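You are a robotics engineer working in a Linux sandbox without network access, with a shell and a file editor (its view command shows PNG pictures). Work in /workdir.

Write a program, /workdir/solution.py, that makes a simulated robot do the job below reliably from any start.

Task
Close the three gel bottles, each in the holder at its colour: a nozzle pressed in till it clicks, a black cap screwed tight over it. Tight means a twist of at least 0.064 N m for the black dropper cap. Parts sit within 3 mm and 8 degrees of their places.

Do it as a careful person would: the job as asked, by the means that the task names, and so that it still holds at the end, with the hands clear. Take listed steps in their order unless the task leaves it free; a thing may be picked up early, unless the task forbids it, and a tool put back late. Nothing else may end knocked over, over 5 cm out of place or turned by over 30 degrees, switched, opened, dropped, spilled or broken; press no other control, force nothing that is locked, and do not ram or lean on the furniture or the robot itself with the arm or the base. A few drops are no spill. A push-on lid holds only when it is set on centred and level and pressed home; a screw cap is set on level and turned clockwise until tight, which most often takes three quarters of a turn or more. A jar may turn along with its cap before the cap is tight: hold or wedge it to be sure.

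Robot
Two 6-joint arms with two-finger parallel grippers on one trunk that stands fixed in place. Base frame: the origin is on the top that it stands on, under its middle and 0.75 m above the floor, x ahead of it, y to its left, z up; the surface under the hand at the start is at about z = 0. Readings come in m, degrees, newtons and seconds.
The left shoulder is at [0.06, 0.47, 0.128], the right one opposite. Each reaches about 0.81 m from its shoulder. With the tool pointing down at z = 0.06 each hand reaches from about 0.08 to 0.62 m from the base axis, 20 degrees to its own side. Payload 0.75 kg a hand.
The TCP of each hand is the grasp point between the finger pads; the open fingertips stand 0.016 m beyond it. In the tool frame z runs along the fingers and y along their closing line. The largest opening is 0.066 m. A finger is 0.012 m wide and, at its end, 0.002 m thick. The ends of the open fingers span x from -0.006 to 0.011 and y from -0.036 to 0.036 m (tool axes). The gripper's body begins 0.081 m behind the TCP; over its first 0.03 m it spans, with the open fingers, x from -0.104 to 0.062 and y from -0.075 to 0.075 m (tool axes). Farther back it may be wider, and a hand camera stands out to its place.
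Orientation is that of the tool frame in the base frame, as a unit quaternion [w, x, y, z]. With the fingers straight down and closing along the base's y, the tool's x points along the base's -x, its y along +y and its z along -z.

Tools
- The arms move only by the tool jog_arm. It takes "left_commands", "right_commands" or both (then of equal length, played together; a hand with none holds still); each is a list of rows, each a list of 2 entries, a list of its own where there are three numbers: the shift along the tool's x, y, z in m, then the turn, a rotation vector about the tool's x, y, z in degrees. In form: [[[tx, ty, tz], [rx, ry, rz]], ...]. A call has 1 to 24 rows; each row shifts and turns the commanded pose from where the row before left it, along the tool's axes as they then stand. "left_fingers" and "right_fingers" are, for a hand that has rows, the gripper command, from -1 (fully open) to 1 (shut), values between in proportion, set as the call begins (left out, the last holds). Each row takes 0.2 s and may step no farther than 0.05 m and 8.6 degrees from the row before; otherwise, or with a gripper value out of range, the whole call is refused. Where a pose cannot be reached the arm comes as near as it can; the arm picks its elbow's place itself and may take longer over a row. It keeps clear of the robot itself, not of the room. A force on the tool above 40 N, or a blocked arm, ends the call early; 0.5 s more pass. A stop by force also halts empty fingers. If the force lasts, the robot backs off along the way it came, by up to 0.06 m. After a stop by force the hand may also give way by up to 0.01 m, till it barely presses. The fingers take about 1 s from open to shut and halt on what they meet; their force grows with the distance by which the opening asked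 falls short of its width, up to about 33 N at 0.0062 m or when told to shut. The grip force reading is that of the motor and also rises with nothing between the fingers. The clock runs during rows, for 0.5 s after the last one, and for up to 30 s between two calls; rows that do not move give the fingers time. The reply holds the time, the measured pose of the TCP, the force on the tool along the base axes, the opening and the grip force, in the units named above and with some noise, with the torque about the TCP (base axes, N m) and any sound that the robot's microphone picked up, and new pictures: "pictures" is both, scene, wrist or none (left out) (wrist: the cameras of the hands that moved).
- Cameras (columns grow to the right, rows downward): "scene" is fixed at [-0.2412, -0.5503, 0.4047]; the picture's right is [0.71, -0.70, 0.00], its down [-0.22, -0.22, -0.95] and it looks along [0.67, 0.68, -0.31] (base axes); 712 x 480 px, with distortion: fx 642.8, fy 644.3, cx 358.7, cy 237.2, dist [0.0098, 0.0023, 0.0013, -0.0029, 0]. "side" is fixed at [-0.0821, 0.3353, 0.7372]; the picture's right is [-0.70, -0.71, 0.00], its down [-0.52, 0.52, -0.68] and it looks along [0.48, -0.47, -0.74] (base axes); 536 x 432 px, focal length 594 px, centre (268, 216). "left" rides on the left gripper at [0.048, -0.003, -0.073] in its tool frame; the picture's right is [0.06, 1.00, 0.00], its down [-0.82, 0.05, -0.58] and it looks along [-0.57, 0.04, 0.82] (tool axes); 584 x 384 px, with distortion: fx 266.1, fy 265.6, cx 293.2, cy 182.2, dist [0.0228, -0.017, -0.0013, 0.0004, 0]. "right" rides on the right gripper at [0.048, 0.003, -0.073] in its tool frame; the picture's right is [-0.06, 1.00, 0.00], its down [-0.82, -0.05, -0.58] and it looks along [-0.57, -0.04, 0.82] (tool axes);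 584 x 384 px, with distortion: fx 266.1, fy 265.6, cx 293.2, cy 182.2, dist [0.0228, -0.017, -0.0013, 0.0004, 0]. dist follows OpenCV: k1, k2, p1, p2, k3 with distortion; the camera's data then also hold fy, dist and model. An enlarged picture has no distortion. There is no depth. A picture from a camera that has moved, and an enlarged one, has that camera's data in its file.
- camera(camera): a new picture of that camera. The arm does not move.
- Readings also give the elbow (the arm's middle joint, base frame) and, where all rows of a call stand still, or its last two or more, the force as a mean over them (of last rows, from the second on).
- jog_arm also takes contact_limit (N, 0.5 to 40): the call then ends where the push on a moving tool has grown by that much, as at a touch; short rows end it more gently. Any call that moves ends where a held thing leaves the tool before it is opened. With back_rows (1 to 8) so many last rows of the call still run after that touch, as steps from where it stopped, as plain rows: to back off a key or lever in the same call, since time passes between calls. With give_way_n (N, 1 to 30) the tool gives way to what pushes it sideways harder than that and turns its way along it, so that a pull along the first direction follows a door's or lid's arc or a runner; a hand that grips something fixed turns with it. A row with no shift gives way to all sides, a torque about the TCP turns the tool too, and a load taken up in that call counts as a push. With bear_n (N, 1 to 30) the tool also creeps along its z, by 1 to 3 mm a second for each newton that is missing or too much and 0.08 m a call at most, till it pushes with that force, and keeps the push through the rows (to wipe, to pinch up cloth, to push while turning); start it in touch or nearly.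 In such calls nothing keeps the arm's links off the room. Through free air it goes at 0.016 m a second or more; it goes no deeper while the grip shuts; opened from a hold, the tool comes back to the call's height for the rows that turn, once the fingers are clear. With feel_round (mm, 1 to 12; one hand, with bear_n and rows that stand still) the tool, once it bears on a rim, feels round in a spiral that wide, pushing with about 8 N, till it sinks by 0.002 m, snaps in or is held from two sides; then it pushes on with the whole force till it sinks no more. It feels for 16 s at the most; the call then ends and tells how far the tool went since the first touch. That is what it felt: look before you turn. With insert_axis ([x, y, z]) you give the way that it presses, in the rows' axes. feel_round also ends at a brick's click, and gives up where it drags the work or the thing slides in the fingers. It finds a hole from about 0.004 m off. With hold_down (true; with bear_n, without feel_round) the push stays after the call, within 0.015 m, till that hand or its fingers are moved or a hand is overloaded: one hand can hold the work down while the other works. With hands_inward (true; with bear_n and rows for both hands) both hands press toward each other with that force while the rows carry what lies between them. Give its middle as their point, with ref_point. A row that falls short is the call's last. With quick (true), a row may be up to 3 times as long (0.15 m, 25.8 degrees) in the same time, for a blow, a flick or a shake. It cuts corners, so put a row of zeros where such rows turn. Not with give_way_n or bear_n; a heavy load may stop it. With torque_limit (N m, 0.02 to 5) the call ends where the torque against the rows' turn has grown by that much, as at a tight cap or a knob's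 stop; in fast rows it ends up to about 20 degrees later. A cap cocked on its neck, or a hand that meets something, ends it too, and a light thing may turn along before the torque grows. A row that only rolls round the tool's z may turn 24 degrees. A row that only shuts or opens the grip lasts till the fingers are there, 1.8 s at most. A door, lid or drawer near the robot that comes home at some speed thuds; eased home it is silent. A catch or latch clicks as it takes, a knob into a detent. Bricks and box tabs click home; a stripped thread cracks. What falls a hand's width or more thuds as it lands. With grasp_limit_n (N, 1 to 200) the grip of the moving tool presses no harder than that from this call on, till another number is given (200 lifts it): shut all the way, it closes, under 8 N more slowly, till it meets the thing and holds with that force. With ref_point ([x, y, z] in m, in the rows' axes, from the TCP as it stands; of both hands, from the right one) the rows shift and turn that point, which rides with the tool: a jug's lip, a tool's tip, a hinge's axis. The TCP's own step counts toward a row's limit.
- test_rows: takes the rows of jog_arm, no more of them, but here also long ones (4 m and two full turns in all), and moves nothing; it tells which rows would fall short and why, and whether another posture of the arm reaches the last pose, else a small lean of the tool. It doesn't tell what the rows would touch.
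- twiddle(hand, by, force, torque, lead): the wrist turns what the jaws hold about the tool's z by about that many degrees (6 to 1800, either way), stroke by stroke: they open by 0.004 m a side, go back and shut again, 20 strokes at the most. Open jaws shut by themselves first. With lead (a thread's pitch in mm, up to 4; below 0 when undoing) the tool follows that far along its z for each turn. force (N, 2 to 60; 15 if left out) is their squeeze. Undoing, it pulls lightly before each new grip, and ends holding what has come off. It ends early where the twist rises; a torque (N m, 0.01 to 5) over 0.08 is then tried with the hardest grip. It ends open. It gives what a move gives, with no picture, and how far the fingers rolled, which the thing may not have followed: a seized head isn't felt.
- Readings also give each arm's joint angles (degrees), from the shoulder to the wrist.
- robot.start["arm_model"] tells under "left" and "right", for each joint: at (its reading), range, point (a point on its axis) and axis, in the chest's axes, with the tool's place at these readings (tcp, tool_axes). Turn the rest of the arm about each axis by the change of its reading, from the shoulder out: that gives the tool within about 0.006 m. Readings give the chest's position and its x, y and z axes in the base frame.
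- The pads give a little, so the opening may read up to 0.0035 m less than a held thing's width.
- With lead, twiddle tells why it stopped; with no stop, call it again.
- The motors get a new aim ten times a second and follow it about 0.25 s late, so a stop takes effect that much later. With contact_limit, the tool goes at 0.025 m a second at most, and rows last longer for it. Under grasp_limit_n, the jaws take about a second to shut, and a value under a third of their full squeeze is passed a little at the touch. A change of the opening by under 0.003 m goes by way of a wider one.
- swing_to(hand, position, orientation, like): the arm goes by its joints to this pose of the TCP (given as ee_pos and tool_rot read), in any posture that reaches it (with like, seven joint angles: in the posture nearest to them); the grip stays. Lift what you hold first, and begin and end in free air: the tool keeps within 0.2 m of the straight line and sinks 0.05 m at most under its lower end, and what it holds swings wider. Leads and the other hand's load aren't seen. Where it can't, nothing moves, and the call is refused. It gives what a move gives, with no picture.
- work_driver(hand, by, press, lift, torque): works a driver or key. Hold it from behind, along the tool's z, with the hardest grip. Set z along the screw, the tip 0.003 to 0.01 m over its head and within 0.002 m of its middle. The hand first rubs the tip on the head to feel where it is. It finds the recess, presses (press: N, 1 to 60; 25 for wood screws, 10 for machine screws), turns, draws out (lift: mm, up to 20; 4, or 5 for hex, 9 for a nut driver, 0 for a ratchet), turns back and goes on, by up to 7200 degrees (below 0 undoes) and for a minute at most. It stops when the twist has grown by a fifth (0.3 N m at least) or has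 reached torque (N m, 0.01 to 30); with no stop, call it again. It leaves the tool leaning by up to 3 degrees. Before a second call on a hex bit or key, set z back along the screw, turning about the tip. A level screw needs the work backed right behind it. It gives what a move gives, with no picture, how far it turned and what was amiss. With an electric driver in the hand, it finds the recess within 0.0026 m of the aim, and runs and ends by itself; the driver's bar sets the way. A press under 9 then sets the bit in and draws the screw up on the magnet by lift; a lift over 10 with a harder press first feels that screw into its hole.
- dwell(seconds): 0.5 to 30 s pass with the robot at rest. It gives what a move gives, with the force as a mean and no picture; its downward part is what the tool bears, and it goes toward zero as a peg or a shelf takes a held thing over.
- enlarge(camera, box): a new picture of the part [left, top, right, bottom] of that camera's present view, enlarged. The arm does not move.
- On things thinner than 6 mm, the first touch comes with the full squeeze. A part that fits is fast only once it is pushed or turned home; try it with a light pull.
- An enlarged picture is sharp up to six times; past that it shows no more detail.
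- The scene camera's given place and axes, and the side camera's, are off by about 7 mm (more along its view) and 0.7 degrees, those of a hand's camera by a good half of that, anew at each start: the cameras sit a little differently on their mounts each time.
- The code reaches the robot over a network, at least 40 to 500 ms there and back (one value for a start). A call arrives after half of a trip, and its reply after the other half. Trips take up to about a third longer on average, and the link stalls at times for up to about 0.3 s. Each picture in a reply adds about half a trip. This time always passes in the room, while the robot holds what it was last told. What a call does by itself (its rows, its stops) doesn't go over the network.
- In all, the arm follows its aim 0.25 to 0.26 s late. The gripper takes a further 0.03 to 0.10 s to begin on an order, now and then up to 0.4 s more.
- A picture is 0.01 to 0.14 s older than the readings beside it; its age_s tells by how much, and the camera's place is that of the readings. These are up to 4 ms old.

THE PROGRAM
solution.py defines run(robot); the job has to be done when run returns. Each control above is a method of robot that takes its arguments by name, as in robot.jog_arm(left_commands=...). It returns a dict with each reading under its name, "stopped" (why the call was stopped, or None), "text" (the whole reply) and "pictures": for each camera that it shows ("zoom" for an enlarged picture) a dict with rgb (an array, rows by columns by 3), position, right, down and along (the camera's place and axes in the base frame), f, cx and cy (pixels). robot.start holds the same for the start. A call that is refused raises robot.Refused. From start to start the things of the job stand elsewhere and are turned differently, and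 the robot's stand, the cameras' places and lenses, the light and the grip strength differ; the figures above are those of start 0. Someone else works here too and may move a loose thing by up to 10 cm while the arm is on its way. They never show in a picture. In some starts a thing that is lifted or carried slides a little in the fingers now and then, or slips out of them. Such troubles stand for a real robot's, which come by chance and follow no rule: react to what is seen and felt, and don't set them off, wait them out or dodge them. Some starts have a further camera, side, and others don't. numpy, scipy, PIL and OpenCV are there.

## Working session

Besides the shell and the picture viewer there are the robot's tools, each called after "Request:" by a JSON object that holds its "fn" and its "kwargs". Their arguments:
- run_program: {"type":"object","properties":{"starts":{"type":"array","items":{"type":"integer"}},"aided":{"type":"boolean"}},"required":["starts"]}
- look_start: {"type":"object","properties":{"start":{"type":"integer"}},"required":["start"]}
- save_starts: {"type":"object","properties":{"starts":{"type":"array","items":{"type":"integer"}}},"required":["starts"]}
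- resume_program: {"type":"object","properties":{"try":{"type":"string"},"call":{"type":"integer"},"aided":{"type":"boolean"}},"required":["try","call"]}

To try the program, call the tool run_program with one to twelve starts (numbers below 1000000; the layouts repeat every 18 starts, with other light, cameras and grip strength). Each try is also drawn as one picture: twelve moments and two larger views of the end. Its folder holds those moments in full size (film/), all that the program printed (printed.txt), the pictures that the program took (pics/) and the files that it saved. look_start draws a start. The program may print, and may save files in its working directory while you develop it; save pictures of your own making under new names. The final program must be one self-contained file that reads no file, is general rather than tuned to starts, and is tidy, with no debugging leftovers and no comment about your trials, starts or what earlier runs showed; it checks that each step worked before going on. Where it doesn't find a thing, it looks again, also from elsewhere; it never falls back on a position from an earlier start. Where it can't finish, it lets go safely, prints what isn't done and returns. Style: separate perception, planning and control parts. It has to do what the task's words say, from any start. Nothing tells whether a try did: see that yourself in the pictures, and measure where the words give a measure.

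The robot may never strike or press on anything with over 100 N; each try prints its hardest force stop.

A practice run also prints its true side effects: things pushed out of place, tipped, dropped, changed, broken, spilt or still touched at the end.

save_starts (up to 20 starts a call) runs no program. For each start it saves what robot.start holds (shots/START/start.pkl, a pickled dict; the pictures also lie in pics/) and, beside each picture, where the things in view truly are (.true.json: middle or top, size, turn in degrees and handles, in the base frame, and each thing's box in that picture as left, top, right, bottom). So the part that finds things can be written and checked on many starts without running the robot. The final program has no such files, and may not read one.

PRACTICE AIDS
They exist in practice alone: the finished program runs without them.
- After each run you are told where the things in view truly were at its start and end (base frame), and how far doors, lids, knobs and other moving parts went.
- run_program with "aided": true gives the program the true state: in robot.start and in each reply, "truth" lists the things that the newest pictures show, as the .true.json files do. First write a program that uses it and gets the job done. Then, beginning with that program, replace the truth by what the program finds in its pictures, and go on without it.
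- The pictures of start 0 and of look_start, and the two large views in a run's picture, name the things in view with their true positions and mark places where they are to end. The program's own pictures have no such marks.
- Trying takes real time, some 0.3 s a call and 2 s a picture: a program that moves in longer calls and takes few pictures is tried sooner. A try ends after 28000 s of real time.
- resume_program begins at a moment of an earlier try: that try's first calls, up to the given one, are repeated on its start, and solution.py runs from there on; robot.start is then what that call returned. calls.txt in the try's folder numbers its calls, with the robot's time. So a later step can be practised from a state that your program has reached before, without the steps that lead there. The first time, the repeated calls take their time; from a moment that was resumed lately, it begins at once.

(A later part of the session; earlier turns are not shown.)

```bash
cd /workdir; ls dev | head -80; cat dev/s0.txt | tail -30; cat dev/s1.txt | tail -30; pgrep -af t_sur
```

```text
__pycache__
an1.pkl
an1.py
an1.txt
an2.py
an3.py
an4.py
build.py
cal1.pkl
cal1.py
draw.py
drops.pkl
drops.py
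ed.py
expo.py
fing1.pkl
fing1.py
fing2.pkl
fing2.py
fk1.py
fr1.py
fr2.npy
fr2.py
geo1.py
geo2.py
geo3.py
geo4.py
geo_b.pkl
geo_z.pkl
hand.pkl
harness.py
lay.py
lay2.py
lib0.py
lint.py
m.png
m2.png
margins.py
mont.py
mont2.py
noz_seq.py
o.py
o1.txt
o2.txt
off.py
parts_0.pkl
parts_1.pkl
parts_10.pkl
parts_11.pkl
parts_12.pkl
parts_13.pkl
parts_14.pkl
parts_15.pkl
parts_16.pkl
parts_2.pkl
parts_3.pkl
parts_4.pkl
parts_5.pkl
parts_6.pkl
parts_7.pkl
parts_8.pkl
parts_9.pkl
rect1.py
rect2.py
replay.py
s0.txt
s1.txt
scene0.png
scene1.png
scene2.png
short.pkl
sol.py
solution_019.py
solution_021.py
solution_022.py
solution_027.py
src
src_v1
src_v2
src_v3
108 b0.85 b0.93 b0.90 n0.82/102:100 n0.78 n0.69 c0.94/90:89 c0.98 c0.98 t 25 || b:l0.3/0>0h44o46,r0.1, b:l0.2/0>0h44o46,r0.2, n:r8.6/-120>102h21o26,l8.1/-60>8h21o26,r0.2, n:r0.4/-15>0h19o26,l0.2, c:r4.8/48>0h12o38,r0.6,
110 b0.83 b0.89/90:91 b0.91/90:91 n0.64 n0.63 n0.71 c0.88 c0.98 c0.98 t 48 || b:l2.4/-88>90h36o46,l3.4/-60>0h36o46,l0.2, b:l3.3/-48>0h36o46,l0.3,
112 b0.81 b0.86 b0.89 n0.73 n0.72 n0.78/77:77 c0.97 c0.97 c0.98 t 23 || n:l6.8/-104>102h21o26,l7.3/-60>0h21o26,l0.0, c:r1.3/0>0h12o38,l0.7, c:r1.3/0>0h12o38,l0.7,
114 b0.80 b0.88/90:90 b0.89 n0.62 n0.64 n0.65 c0.89 c0.98 c0.98 t 53 || b:r2.4/88>90h32o46,r3.4/48>0h32o46,l0.2, b:l0.2/0>0h44o46,r0.1, n:l0.1/0>0h19o26,r0.0,
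116 b0.69/58:58 b0.89 b0.89 n0.67 n0.79/102:99 n0.68 c0.98 c0.98 c0.98 t 74 || b:l4.9/56>0h32o46,l0.3, n:r8.0/120>102h16o26,r8.8/-56>8h20o26,l0.0, c:r1.3/0>0h12o38,l1.6, c:r1.4/0>0h12o38,l2.1,
118 b0.78 b0.88 b0.87 n0.66 n0.70 n0.66 c0.88 c0.96/90:91 c0.97 t 45 || c:r5.1/44>0h12o38,r0.6,
120 b0.82 b0.89 b0.86/90:91 n0.66 n0.65 n0.66 c0.98 c0.97 c0.98 t 48 || b:l3.2/-48>0h34o57,l0.2, c:r1.4/0>0h12o38,l0.7, c:r1.4/0>0h12o38,l0.7,
122 b0.85 b0.93 b0.90 n0.68 n0.77 n0.72 c0.98 c0.98 c0.98 t 14 || b:l0.2/0>0h44o46,r0.5,
124 b0.84 b0.89 b0.83 n0.71 n0.70 n0.64 c0.98 c0.98 c0.82/89:100 BAD[ 3. -3.  0.] t 53 || n:l2.3/-15>0h19o26,l0.0, c:r3.5/104>90h12o38,r6.5/36>0h12o38,r0.8,
216 b0.84 b0.93 b0.86 n0.80/102:101 n0.66 n0.69 c0.94/90:90 c0.98 c0.98 t 40 || b:l0.3/0>0h44o46,r0.1, b:l0.2/0>0h44o46,r0.2, n:NONE n:r0.2/0>0h19o26,l0.2, c:r1.4/0>0h12o38,l0.7, c:r4.7/48>0h12o38,r0.7,
363 b0.84 b0.92 b0.88 n0.71 n0.77/102:101 n0.72 c0.98 c0.93/90:95 BAD[ 1. -0.  1.] c0.98 t 28 || n:r6.6/-108>102h21o26,r6.5/-60>0h21o26,r0.0, c:r8.3/44>0h12o38,r1.1,
370 b0.77 b0.91 b0.90 n0.68 n0.73 n0.72 c0.98 c0.91/90:90 c0.93 t 30 || c:r4.9/44>0h12o38,r0.7,
374 b0.82 b0.75 b0.86 n0.70 n0.73 n0.70 c0.87 c0.98 c0.98 t 57 || b:l0.2/0>0h44o46,r0.4,
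723 b0.84 b0.92 b0.89 n0.76 n0.80/102:102 n0.78 c0.98 c0.93/90:93 c0.98 t 31 || n:r6.5/-108>102h21o26,r6.4/-60>0h21o26,r0.0, c:r7.9/44>0h12o38,r1.1,
109 b0.81 b0.89 b0.89/90:91 n0.69 n0.64 n0.59 c0.93/90:92 c0.98 c0.98 t 51 || b:l3.5/48>0h32o46,l0.5, c:r1.6/0>0h12o38,l0.7, c:r6.0/-60>0h16o38,r0.7,
111 b0.83 b0.92 b0.90 n0.71 n0.78/102:100 n0.70 c0.98 c0.94/90:93 c0.98 t 25 || n:r6.5/-108>102h21o26,r6.5/-60>0h21o26,r0.0, c:r7.8/44>0h12o38,r1.1,
113 b0.84 b0.92 b0.90 n0.73 n0.79 n0.72 c0.97/90:91 c0.98 c0.98 t 14 || c:l2.9/30>0h13o38,l0.7, c:r4.3/108>90h12o38,r5.0/40>0h12o38,r0.7,
115 b0.81 b0.94 b0.90/90:91 n0.74 n0.78/102:101 n0.70 c0.98 c0.98 c0.98 t 26 || b:l3.5/-48>0h36o46,l0.3, n:l6.2/108>102h16o26,l9.5/-60>8h21o26,l0.0, c:r2.0/-15>0h13o38,l0.7, c:r1.2/0>0h12o38,l1.0,
117 b0.87 b0.80/90:91 b0.89 n0.71 n0.70 n0.69 c0.82 c0.98 c0.98 t 39 || b:l3.2/-44>0h34o57,l0.1, c:l2.2/15>0h13o38,l0.7,
119 b0.87 b0.90 b0.92 n0.76 n0.73 n0.70 c0.89 c0.98 c0.98 t 65 || 
123 b0.89 b0.91 b0.93 n0.72 n0.72 n0.73 c0.98 c0.96/90:91 c0.98 t 65 || c:r1.3/0>0h12o38,l0.8, c:r5.1/44>0h12o38,r0.7,
125 b0.87 b0.89 b0.83 n0.68 n0.78 n0.73 c0.91 c0.98 c0.98 t 16 || n:r0.5/-15>0h19o26,l0.0, n:l0.2/0>0h19o26,r0.0, c:r1.3/0>0h12o38,l0.6,
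361 b0.90 b0.89 b0.91/90:90 n0.68 n0.68 n0.61 c0.96/90:92 c0.98 c0.96 t 97 || b:l3.5/48>0h32o46,l0.5, c:r7.9/-48>0h16o38,l1.0,
367 b0.82 b0.87 b0.90/90:91 n0.71 n0.74/102:100 n0.71 c0.97 c0.98 c0.98 t 37 || b:l3.4/-48>0h36o46,l0.1, n:l6.3/108>102h16o26,l9.3/-60>0h21o26,l0.0, c:r1.3/0>0h12o38,l0.7, c:r2.1/-15>0h13o38,l0.7,
371 b0.85 b0.90 b0.83 n0.78 n0.75 n0.69 c0.95 c0.94 c0.98 t 18 || 
720 b0.83 b0.91 b0.85 n0.79/102:101 n0.66 n0.71 c0.94/90:92 c0.98 c0.98 t 43 || b:l0.3/0>0h44o46,r0.1, b:l0.2/0>0h44o46,r0.2, n:NONE n:r0.2/0>0h19o26,l0.2, c:r4.8/48>0h12o38,r0.7,
727 b0.82 b0.91 b0.92/90:91 n0.69 n0.77/102:100 n0.68 c0.98 c0.98 c0.98 t 45 || b:l3.3/-48>0h36o46,l0.1, n:l6.2/108>102h16o26,l9.3/-60>0h21o26,l0.0, c:r1.3/0>0h12o38,l0.7, c:r2.1/-15>0h13o38,l0.7,
734 b0.82 b0.84 b0.88 n0.69 n0.71 n0.69 c0.90 c0.98 c0.98 t 45 || b:l0.2/0>0h44o46,r0.4,
```

```bash
cd /workdir; wc -l dev/src/*; cat dev/src/00_head* dev/src/10_things*
```

```text
   184 dev/src/00_head.py
   314 dev/src/10_things.py
   735 dev/src/20_perception.py
   376 dev/src/30_planning.py
   206 dev/src/40_control.py
   507 dev/src/50_job.py
  2322 total
"""Close three gel bottles: stand each in its pocket, click a nozzle in, screw a cap on.

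Parts of this file: geometry, perception, planning, control, and the job that ties them together.
Lengths are in metres and angles in radians unless a name says otherwise.
"""
import contextlib
import copy
import itertools
from collections import Counter
from dataclasses import dataclass, field, replace

import cv2
import numpy as np
from scipy import ndimage
from scipy.spatial.transform import Rotation

cv2.setNumThreads(1)

MM = 1e-3
DEG = np.pi / 180
SIDES = ("left", "right")
COLOURS = ("red", "green", "blue")


# ======================================================================================
# Geometry
# ======================================================================================

UP = np.array([0.0, 0.0, 1.0])
DOWN = np.diag([-1.0, 1.0, -1.0])


def unit(v):
    return v / np.maximum(np.linalg.norm(v, axis=-1, keepdims=True), 1e-12)


def turn(vector):
    """Rotation matrices of rotation vectors."""
    vector = np.asarray(vector, float)
    return Rotation.from_rotvec(vector.reshape(-1, 3)).as_matrix().reshape(vector.shape[:-1] + (3, 3))


def turn_vector(matrix):
    return Rotation.from_matrix(matrix).as_rotvec()


def about(axis, angle):
    """Rotation matrices about the x, y or z axis (0, 1, 2)."""
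    angle = np.asarray(angle, float)
    i, j = (axis + 1) % 3, (axis + 2) % 3
    out = np.zeros(angle.shape + (3, 3))
    out[..., axis, axis] = 1
    out[..., i, i] = out[..., j, j] = np.cos(angle)
    out[..., j, i] = np.sin(angle)
    out[..., i, j] = -out[..., j, i]
    return out


def frame(rotation=np.eye(3), position=(0, 0, 0)):
    """Homogeneous transforms; both arguments may be stacks."""
    rotation, position = np.asarray(rotation, float), np.asarray(position, float)
    out = np.zeros(np.broadcast_shapes(rotation.shape[:-2], position.shape[:-1]) + (4, 4))
    out[..., :3, :3] = rotation
    out[..., :3, 3] = position
    out[..., 3, 3] = 1
    return out


def level_frame(x, y, z, yaw=0.0):
    return frame(about(2, yaw), (x, y, z))


def inverse(pose):
    back = np.swapaxes(pose[..., :3, :3], -1, -2)
    return frame(back, -(back @ pose[..., :3, 3, None])[..., 0])


def apply(pose, points):
    """Points carried by a pose, or by each pose of a stack."""
    points = np.asarray(points, float)
    if pose.ndim == 2:
        return points @ pose[:3, :3].T + pose[:3, 3]
    return points @ np.swapaxes(pose[..., :3, :3], -1, -2) + pose[..., None, :3, 3]


def shifted(pose, offset):
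    out = pose.copy()
    out[..., :3, 3] += offset
    return out


def nudged(pose, step, centre=None):
    """A pose shifted by step[:3] and turned by step[3:] about a centre (base axes)."""
    centre = pose[:3, 3] if centre is None else centre
    rotation = turn(step[3:])
    return frame(rotation @ pose[:3, :3], centre + rotation @ (pose[:3, 3] - centre) + step[:3])


def difference(pose, base):
    """The step that nudges base into pose."""
    return np.r_[pose[:3, 3] - base[:3, 3], turn_vector(pose[:3, :3] @ base[:3, :3].T)]


def line(start, end, step, angle):
    """Poses that lead straight from one pose to another, in steps shorter than a length and an angle."""
    change = difference(end, start)
    count = int(max(np.linalg.norm(change[:3]) / step, np.linalg.norm(change[3:]) / angle)) + 1
    return np.array([nudged(start, change * share) for share in np.arange(1, count + 1) / count])


def heading(pose):
    return np.arctan2(pose[1, 0], pose[0, 0])


def lean(pose):
    """Angle between a pose's z axis and the vertical."""
    return np.arccos(np.clip(pose[..., 2, 2], -1, 1))


def wrap(angle, period=2 * np.pi):
    return (angle + period / 2) % period - period / 2


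def align(a, b):
    """The least rotation that takes direction a to direction b."""
    normal = np.cross(a, b)
    return turn(unit(normal) * np.arctan2(np.linalg.norm(normal), a @ b))


class Chain:
    """Kinematics of one arm: waist, shoulder, elbow and a three-joint wrist."""

    JOINTS = [0, 1, 3, 4, 5, 6]

    def __init__(self, start, side):
        model = start["arm_model"][side]
        chest = frame(np.array(start["chest axes"]).T, start["chest position"])
        points = apply(chest, np.array(model["point"])[self.JOINTS])
        at = np.array(model["at"])[self.JOINTS] * DEG
        self.limits = np.array(model["range"])[self.JOINTS] * DEG
        self.sign = np.sign(model["axis"][0][2])
        self.shoulder = points[1]
        self.upper = about(1, -at[1]) @ about(2, -self.sign * at[0]) @ (points[2] - points[1]) * (1, 0, 1)
        self.fore = np.linalg.norm(points[4] - points[2])
        self.hand = np.linalg.norm(apply(chest, model["tcp"]) - points[4])

    def links(self, q):
        """Tool pose, elbow, wrist and joint axes at the joint angles q (one set or a stack)."""
        q = np.asarray(q, float)
        waist = about(2, self.sign * q[..., 0])
        upper = waist @ about(1, q[..., 1])
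        fore = upper @ about(1, q[..., 2])
        roll = fore @ about(2, self.sign * q[..., 3])
        tool = roll @ about(1, q[..., 4]) @ about(2, self.sign * q[..., 5])
        elbow = self.shoulder + upper @ self.upper
        wrist = elbow + fore[..., 2] * self.fore
        axes = np.stack([self.sign * waist[..., 2], waist[..., 1], waist[..., 1],
                         self.sign * fore[..., 2], roll[..., 1], self.sign * tool[..., 2]], -2)
        return frame(tool, wrist + tool[..., 2] * self.hand), elbow, wrist, axes

    def pose(self, q):
        return self.links(q)[0]

    def jacobian(self, q, point):
        """How a point that rides on the tool moves with each joint."""
        _, elbow, wrist, axes = self.links(q)
        return np.cross(axes, point - np.array([self.shoulder, self.shoulder, elbow, wrist, wrist, wrist])).T

    def joints(self, pose):
        """Joint angles for tool poses, elbow up and wrist bent down; NaN where out of reach."""
        wrist = pose[..., :3, 3] - pose[..., :3, 2] * self.hand - self.shoulder
        azimuth = np.arctan2(wrist[..., 1], wrist[..., 0])
        span, upper = np.linalg.norm(wrist, axis=-1), np.linalg.norm(self.upper)
        offset = np.arctan2(self.upper[0], self.upper[2])
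        with np.errstate(invalid="ignore"):
            bend = np.arccos((span ** 2 - upper ** 2 - self.fore ** 2) / (2 * upper * self.fore))
        rise = np.arctan2(self.fore * np.sin(bend), upper + self.fore * np.cos(bend))
        shoulder = np.arccos(wrist[..., 2] / span) - rise - offset
        elbow = bend + offset
        rest = about(1, -shoulder - elbow) @ about(2, -azimuth) @ pose[..., :3, :3]
        return np.stack([self.sign * azimuth, shoulder, elbow,
                         self.sign * np.arctan2(rest[..., 1, 2], rest[..., 0, 2]),
                         np.arccos(np.clip(rest[..., 2, 2], -1, 1)),
                         self.sign * np.arctan2(rest[..., 2, 1], -rest[..., 2, 0])], -1)


# ======================================================================================
# The things of the job
# ======================================================================================

BOARD_SIZE, BOARD_TOP = (0.5, 0.26), 0.009
RACK_SIZE, RACK_TOP, RACK_AHEAD = (0.132, 0.027), 0.021, 0.080
RACK_HOLES, RACK_FLOOR = (-0.048, 0.0, 0.048), 0.012
HOLDER_SIZE, HOLDER_TOP = (0.192, 0.064), 0.035
POCKET_ALONG = {"green": -0.062, "red": 0.0, "blue": 0.062}
POCKET_ACROSS, POCKET_WIDTH, POCKET_FLOOR = 0.0037, 0.0363, 0.015
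DOT_ACROSS, DOT_RADIUS = -0.0234, 0.0065
LEAFLET_SIZE, LEAFLET_FOOT, LEAFLET_SLOPE = (0.42, 0.297), 0.007, 60 * DEG

# How a surface looks: brightness of a wall, extra brightness when it faces up, strength of its colour.
WHITE, BLACK, PAINT, BORE = (0.6, 0.4, 0), (0.05, 0, 0), (0.55, 0, 1), (0.3, 0, 0)
BACKGROUND = (0.58, 0, 0)

# Weights of red, green and blue that bring out a step in brightness or in a colour.
BRIGHT = np.array([0.2, 0.3, 0.5])
TINT = {"red": np.array([0.42, -0.45, -0.12]), "green": np.array([-0.45, 0.42, -0.12]),
        "blue": np.array([-0.45, -0.12, 0.42]), None: np.zeros(3)}
GREY_ON_WOOD = np.array([-0.45, 0.08, 0.62])
ANY_STEP = np.zeros(3)


def ring(z, half_x, half_y=None, corner=None, centre=(0, 0)):
    """Corners of a level circle or rounded rectangle, anticlockwise."""
    half_y = half_x if half_y is None else half_y
    corner = half_x if corner is None else corner
    angle = (np.arange(32) + 0.5) * np.pi / 16
    way = np.c_[np.cos(angle), np.sin(angle)]
    flat = np.sign(way) * (half_x - corner, half_y - corner) + way * corner * 1.003 + centre
    return np.c_[flat, np.full(32, z)]


def rectangle(z, size, centre=(0, 0)):
    return np.c_[np.array([(-1, -1), (1, -1), (1, 1), (-1, 1)]) * size / 2 + centre, np.full(4, z)]


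def along(corners, spacing):
    """Evenly spaced points on a line through corners, with their tangents and the stretch they lie on."""
    steps = np.diff(corners, axis=0)
    ends = np.r_[0, np.cumsum(np.linalg.norm(steps, axis=1))]
    count = max(1, round(ends[-1] / spacing))
    at = (np.arange(count) + 0.5) * ends[-1] / count
    stretch = np.searchsorted(ends, at) - 1
    tangents = unit(steps[stretch])
    return corners[stretch] + tangents * (at - ends[stretch])[:, None], tangents, stretch


@dataclass
class Edges:
    """Points on a model's edges, with the colour step from the right of each edge to its left (zero: any step)."""
    points: np.ndarray
    tangents: np.ndarray
    steps: np.ndarray

    def __getitem__(self, chosen):
        return Edges(self.points[chosen], self.tangents[chosen], self.steps[chosen])

    def __add__(self, other):
        return Edges(np.vstack([self.points, other.points]), np.vstack([self.tangents, other.tangents]),
                     np.vstack([self.steps, other.steps]))

    @property
    def strengths(self):
        return np.where(self.steps.any(1), np.linalg.norm(self.steps, axis=1), 0.6)

    def contrast(self, steps):
        """How much of the steps seen at these points is of the kind expected."""
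        return np.where(self.steps.any(1), (steps * unit(self.steps)).sum(-1), np.linalg.norm(steps, axis=-1))


def outline(corners, spacing, step, closed=True):
    points, tangents, _ = along(np.vstack([corners, corners[:1]]) if closed else corners, spacing)
    return Edges(points, tangents, np.tile(step, (len(points), 1)))


class Solid:
    """A union of convex pieces, each spanned by two rings, that can predict its edges in a picture."""

    def __init__(self, spacing, pieces):
        self.looks = np.array([look for _, _, look in pieces] + [BACKGROUND])
        self.corners = np.array([np.vstack(piece[:2]) for piece in pieces])
        normals, offsets, samples = [], [], []
        for index, (low, high, _) in enumerate(pieces):
            walls = unit(np.cross(np.roll(low, -1, 0) - low, high - low))
            normals.append(np.vstack([walls, -UP, UP]))
            offsets.append(np.r_[(walls * low).sum(1), -low[0, 2], high[0, 2]])
            first = index * (len(low) + 2)
            for lid, corners in enumerate((low, high), len(low)):
                points, tangents, wall = along(np.vstack([corners, corners[:1]]), spacing)
                samples += [(*sample, first + k, first + lid, True) for *sample, k in zip(points, tangents, wall)]
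            for k in range(len(low)):
                points, tangents, _ = along(np.array([low[k], high[k]]), spacing)
                samples += [(*sample, first + k, first + (k - 1) % len(low), False)
                            for sample in zip(points, tangents)]
        self.normals, self.offsets = np.array(normals, np.float32), np.array(offsets, np.float32)
        self.points, self.tangents, self.face_a, self.face_b, self.sharp = map(np.array, zip(*samples))

    def cast(self, eye, targets, up):
        """For rays from the eye to targets: the share of the way to the first hit, and how the hit looks."""
        rates = self.normals @ (targets - eye).T.astype(np.float32)
        room = (self.offsets - self.normals @ eye - 0.03 * MM).astype(np.float32)
        with np.errstate(divide="ignore", invalid="ignore"):
            shares = room[..., None] / rates
        entries = np.where(rates < 0, shares, -np.inf)
        entry = entries.max(1)
        entry[entry > np.where(rates > 0, shares, np.inf).min(1)] = np.inf
        piece, ray = entry.argmin(0), np.arange(len(targets))
        facing = np.maximum(self.normals[piece, entries[piece, :, ray].argmax(1)] @ up, 0)
        look = self.looks[np.where(np.isfinite(entry[piece, ray]), piece, -1)]
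        return entry[piece, ray], np.c_[look[:, 0] + look[:, 1] * facing, look[:, 2]]

    def contours(self, eye, up):
        """The edges that show from a place, whatever the light; eye and up are given in the solid's frame."""
        front = (self.normals @ eye > self.offsets).ravel()
        a, b = front[self.face_a], front[self.face_b]
        chosen = np.flatnonzero(np.where(self.sharp, a | b, a != b))
        chosen = chosen[self.cast(eye, self.points[chosen], up)[0] > 0.997]
        chosen = chosen[np.abs((unit(eye - self.points[chosen]) * self.tangents[chosen]).sum(1)) < 0.95]
        return Edges(self.points[chosen], self.tangents[chosen], np.zeros((len(chosen), 3)))

    def edges(self, eye, up, colour):
        """The contours that stand out under a light from above."""
        edges = self.contours(eye, up)
        across = 0.3 * MM * unit(np.cross(eye - edges.points, edges.tangents))
        left, right = np.split(self.cast(eye, np.vstack([edges.points + across, edges.points - across]), up)[1], 2)
        step, size = left - right, np.abs(left - right) @ (1, 0.5)
        edges.steps = (step[:, :1] * BRIGHT + step[:, 1:] * TINT[colour]) / np.maximum(size, 0.4)[:, None]
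        return edges[size > 0.15]


def turned(look, *sections):
    """Pieces of a round body from sections (low z, low radius, high z, high radius) in millimetres."""
    return [(ring(z0 * MM, r0 * MM), ring(z1 * MM, r1 * MM), look) for z0, r0, z1, r1 in sections]


def squared(look, *levels):
    """Pieces of a body with a rounded square section from levels (z, half width, corner radius) in millimetres."""
    rings = [ring(z * MM, half * MM, half * MM, corner * MM) for z, half, corner in levels]
    return [(low, high, look) for low, high in zip(rings, rings[1:])]


@dataclass(eq=False)
class Kind:
    """A sort of part. Its frame has the origin under its foot and z along its axis."""
    name: str
    solid: Solid
    length: float
    radius: float
    bulk: float             # height of the middle of its bulk
    seat: float             # height of its foot over the bottle's, once it is in place
    mouth: float            # how far above its seat it enters the close fit
    loose: float            # how far above its seat it rests before it is fastened
    detail: float           # size of the smallest feature that tells where it is
    sure: float             # score above which a fit needs no second opinion
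    width: float            # where the fingers hold it
    held_openings: tuple    # the range in which the opening reads in a sound grip
    squeeze: float          # newtons
    grip_heights: tuple     # for a grip along its axis, and for one from the side
    makeshifts: tuple       # height and width of other places to hold it by
    lying: float            # its tilt when it lies on a flat floor
    rights_itself: float    # a tilt at which it may be let go and still comes to stand
    square: bool = False


def nozzle_pieces(z):
    return turned(WHITE, (z, 5, z + 2.5, 6.2), (z + 2.5, 6.2, z + 9, 6.2), (z + 9, 8.75, z + 11.5, 8.75),
                  (z + 11.5, 7, z + 20, 7), (z + 20, 3.8, z + 32, 1.6))


BOTTLE_PIECES = (squared(PAINT, (0, 15, 1.9), (2, 17, 3.9), (55.4, 17, 3.9), (57.4, 15, 1.9))
                 + turned(PAINT, (57.4, 14.7, 62, 11)) + turned(WHITE, (62, 9.5, 76, 9.5)))
LABELS = apply(frame(about(2, np.arange(4) * np.pi / 2) @ about(0, np.pi / 2)),
               rectangle(17 * MM, (25.2 * MM, 20.2 * MM), (0, 38.5 * MM)))
BOTTLE = Kind(
    "bottle", Solid(3 * MM, BOTTLE_PIECES + turned(BORE, (70, 6.5, 76.1, 6.5))),
    length=76 * MM, radius=17 * MM, bulk=30 * MM, seat=0.0, mouth=20 * MM, loose=0.0, detail=2 * MM, sure=0.8,
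    width=34 * MM, held_openings=(15 * MM, 47 * MM), squeeze=20, grip_heights=(44 * MM, 34 * MM),
    makeshifts=((11 * MM, 34 * MM), (22 * MM, 34 * MM), (47 * MM, 34 * MM), (70 * MM, 19 * MM)),
    lying=90 * DEG, rights_itself=0.0, square=True)
NOZZLE = Kind(
    "nozzle", Solid(1.5 * MM, nozzle_pieces(0)),
    length=32 * MM, radius=8.75 * MM, bulk=13 * MM, seat=67 * MM, mouth=9 * MM, loose=5 * MM, detail=1 * MM, sure=0.68,
    width=14 * MM, held_openings=(10.5 * MM, 18 * MM), squeeze=200, grip_heights=(18.8 * MM, 18.4 * MM),
    makeshifts=(), lying=101.6 * DEG, rights_itself=8 * DEG)
CAP = Kind(
    "cap", Solid(2.2 * MM, turned(BLACK, (0, 12.9, 25, 12.9), (25, 12.9, 27.1, 12), (27.1, 12, 28, 10),
                                  (28, 8.45, 41, 7.3), (41, 7.3, 43, 6))),
    length=43 * MM, radius=12.9 * MM, bulk=17 * MM, seat=63 * MM, mouth=15 * MM, loose=4 * MM, detail=1.8 * MM,
    sure=0.92, width=25.8 * MM, held_openings=(12 * MM, 28 * MM), squeeze=20, grip_heights=(12 * MM, 14 * MM),
    makeshifts=((6 * MM, 25.8 * MM), (21 * MM, 25.8 * MM), (36 * MM, 15.6 * MM)), lying=90 * DEG, rights_itself=0.0)
KINDS = (BOTTLE, NOZZLE, CAP)
NOZZLE_HOLE = outline(ring(NOZZLE.length, 0.7 * MM), 0.25 * MM, -1.5 * BRIGHT)
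BOTTLE_WITH_NOZZLE = replace(BOTTLE, solid=Solid(2 * MM, BOTTLE_PIECES + nozzle_pieces(NOZZLE.seat / MM)))


@dataclass(eq=False)
class Part:
    kind: Kind
    colour: str
    pose: np.ndarray
    score: float = 0.0
    sunk: float = 0.0       # how much of it, from the foot up, is hidden in something else
    shaded: bool = False    # a nozzle in the hand's shadow, darker or brighter than what is around it

    @property
    def middle(self):
        return apply(self.pose, UP * self.kind.bulk)

    @property
    def upright(self):
        return lean(self.pose) < 8 * DEG

    def edges(self, view, pose):
        """Its edges in a view, were it at a pose."""
        eye, up, solid = apply(inverse(pose), view.eye), pose[2, :3], self.kind.solid
        edges = solid.contours(eye, up) if self.shaded else solid.edges(eye, up, self.colour)
        if self.shaded and unit(eye - UP * NOZZLE.length)[2] > 0.6:
            edges = edges + NOZZLE_HOLE
        for label in LABELS if self.kind.square else []:
            if unit(eye - label.mean(0)) @ unit(label.mean(0) * (1, 1, 0)) > 0.3:
                edges = edges + outline(label, 4 * MM, -TINT[self.colour])
        return edges[edges.points[:, 2] >= self.sunk]

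    def __str__(self):
        return f"{self.colour} {self.kind.name}" if self.colour else self.kind.name


@dataclass
class Scene:
    """What is known of the room. The fixtures' frames lie on the table, z up."""
    holder: np.ndarray
    board: np.ndarray = None
    leaflet: np.ndarray = None
    loose: list = field(default_factory=list)
    stacks: dict = field(default_factory=lambda: {colour: [] for colour in COLOURS})
    vacant: list = field(default_factory=list)      # places where a part was looked for in vain
    blocked: list = field(default_factory=list)     # places where a part could not be put down
    failed: list = field(default_factory=list)      # tool poses at which a step went wrong

    @property
    def parts(self):
        return sum(self.stacks.values(), self.loose)

    def seat(self, kind, colour):
        """Where a part belongs in the stack of a colour."""
        return self.holder @ level_frame(POCKET_ALONG[colour], POCKET_ACROSS, POCKET_FLOOR + kind.seat)

    def lacking(self, kind):
        """The colours whose stack is ready for a part of this kind."""
        return [colour for colour, stack in self.stacks.items() if len(stack) == KINDS.index(kind)]

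    def seated(self, part):
        """The colour of the stack on which a loose part already stands, if any."""
        for colour in self.lacking(part.kind):
            x, y, z = apply(inverse(self.seat(part.kind, colour)), part.pose[:3, 3])
            if part.colour in (None, colour) and part.upright and np.hypot(x, y) < 6 * MM and abs(z) < 10 * MM:
                return colour
        return None

    def missing(self, held=None):
        """Kind, colour and number of the parts whose places are not known."""
        known = [(part.kind, part.colour) for part in self.parts + [held] if part]
        needed = [(BOTTLE, colour, 1) for colour in COLOURS] + [(CAP, None, 3), (NOZZLE, None, 3)]
        return [(kind, colour, count - known.count((kind, colour))) for kind, colour, count in needed
                if known.count((kind, colour)) < count]

    def move_holder(self, pose):
        for part in sum(self.stacks.values(), []):
            part.pose = pose @ inverse(self.holder) @ part.pose
        self.holder = pose

    def floor(self, point):
        """Height of what an upright part would stand on at a point."""
        x, y, _ = apply(inverse(self.holder), point)
        if abs(x) < HOLDER_SIZE[0] / 2 and abs(y) < HOLDER_SIZE[1] / 2:
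            gaps = np.abs(x - np.array(list(POCKET_ALONG.values()))).min(), abs(y - POCKET_ACROSS)
            return POCKET_FLOOR if max(gaps) < POCKET_WIDTH / 2 else HOLDER_TOP
        x, y, _ = apply(inverse(self.board), point)
        if np.hypot(np.abs(x - np.array(RACK_HOLES)).min(), y - RACK_AHEAD) < 5 * MM:
            return RACK_FLOOR
        if abs(x) < RACK_SIZE[0] / 2 and abs(y - RACK_AHEAD) < RACK_SIZE[1] / 2:
            return RACK_TOP
        return BOARD_TOP if abs(x) < BOARD_SIZE[0] / 2 and abs(y) < BOARD_SIZE[1] / 2 else 0.0


LEAFLET_FACE = frame(about(0, LEAFLET_SLOPE), (0, 0, LEAFLET_FOOT))
LEAFLET_CORNERS = apply(LEAFLET_FACE, rectangle(0, LEAFLET_SIZE, (0, LEAFLET_SIZE[1] / 2)))

FIXTURE_EDGES = {
    "holder": sum((outline(rectangle(HOLDER_TOP, (POCKET_WIDTH,) * 2, (x, POCKET_ACROSS)), 4 * MM, -BRIGHT)
                   + outline(ring(HOLDER_TOP, DOT_RADIUS, centre=(x, DOT_ACROSS)), 2.5 * MM, TINT[colour])
                   for colour, x in POCKET_ALONG.items()),
                  outline(rectangle(HOLDER_TOP, HOLDER_SIZE), 4 * MM, ANY_STEP)),
    "board": sum((outline(ring(RACK_TOP, 6.8 * MM, centre=(x, RACK_AHEAD)), 4 * MM, -BRIGHT) for x in RACK_HOLES),
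                 outline(rectangle(BOARD_TOP, BOARD_SIZE), 8 * MM, GREY_ON_WOOD)),
    "leaflet": outline(LEAFLET_CORNERS[[3, 0, 1, 2]], 12 * MM, BRIGHT, closed=False),
}

# One finger in the tool frame, y counted outward from the fingertip: the corners that outline it in
# the hand's camera, and rectangles (z, x from, x to, y from, y to) that enclose it.
FINGER_OUTLINE = np.array([(-19.5, 4.7, -36), (-1.7, 0, 15.6), (8.2, 0, 15.6), (8.2, 2, 15.6), (13.4, 12.8, -10)]) * MM
FINGER_SECTIONS = np.array([(15.6, -2, 8.2, 0, 2), (-10, -11, 13.4, 2.3, 13), (-45, -23, 24, 5.5, 27),
                            (-70, -23, 24, 7, 27)]) * MM
WIDE_OPEN = 0.066
GRIP_DEPTH = 11.6 * MM      # a held part's axis crosses the fingers this far beyond the TCP


def finger(points, opening, side):
    return (points + (0, opening / 2, 0)) * (1, side, 1)
```

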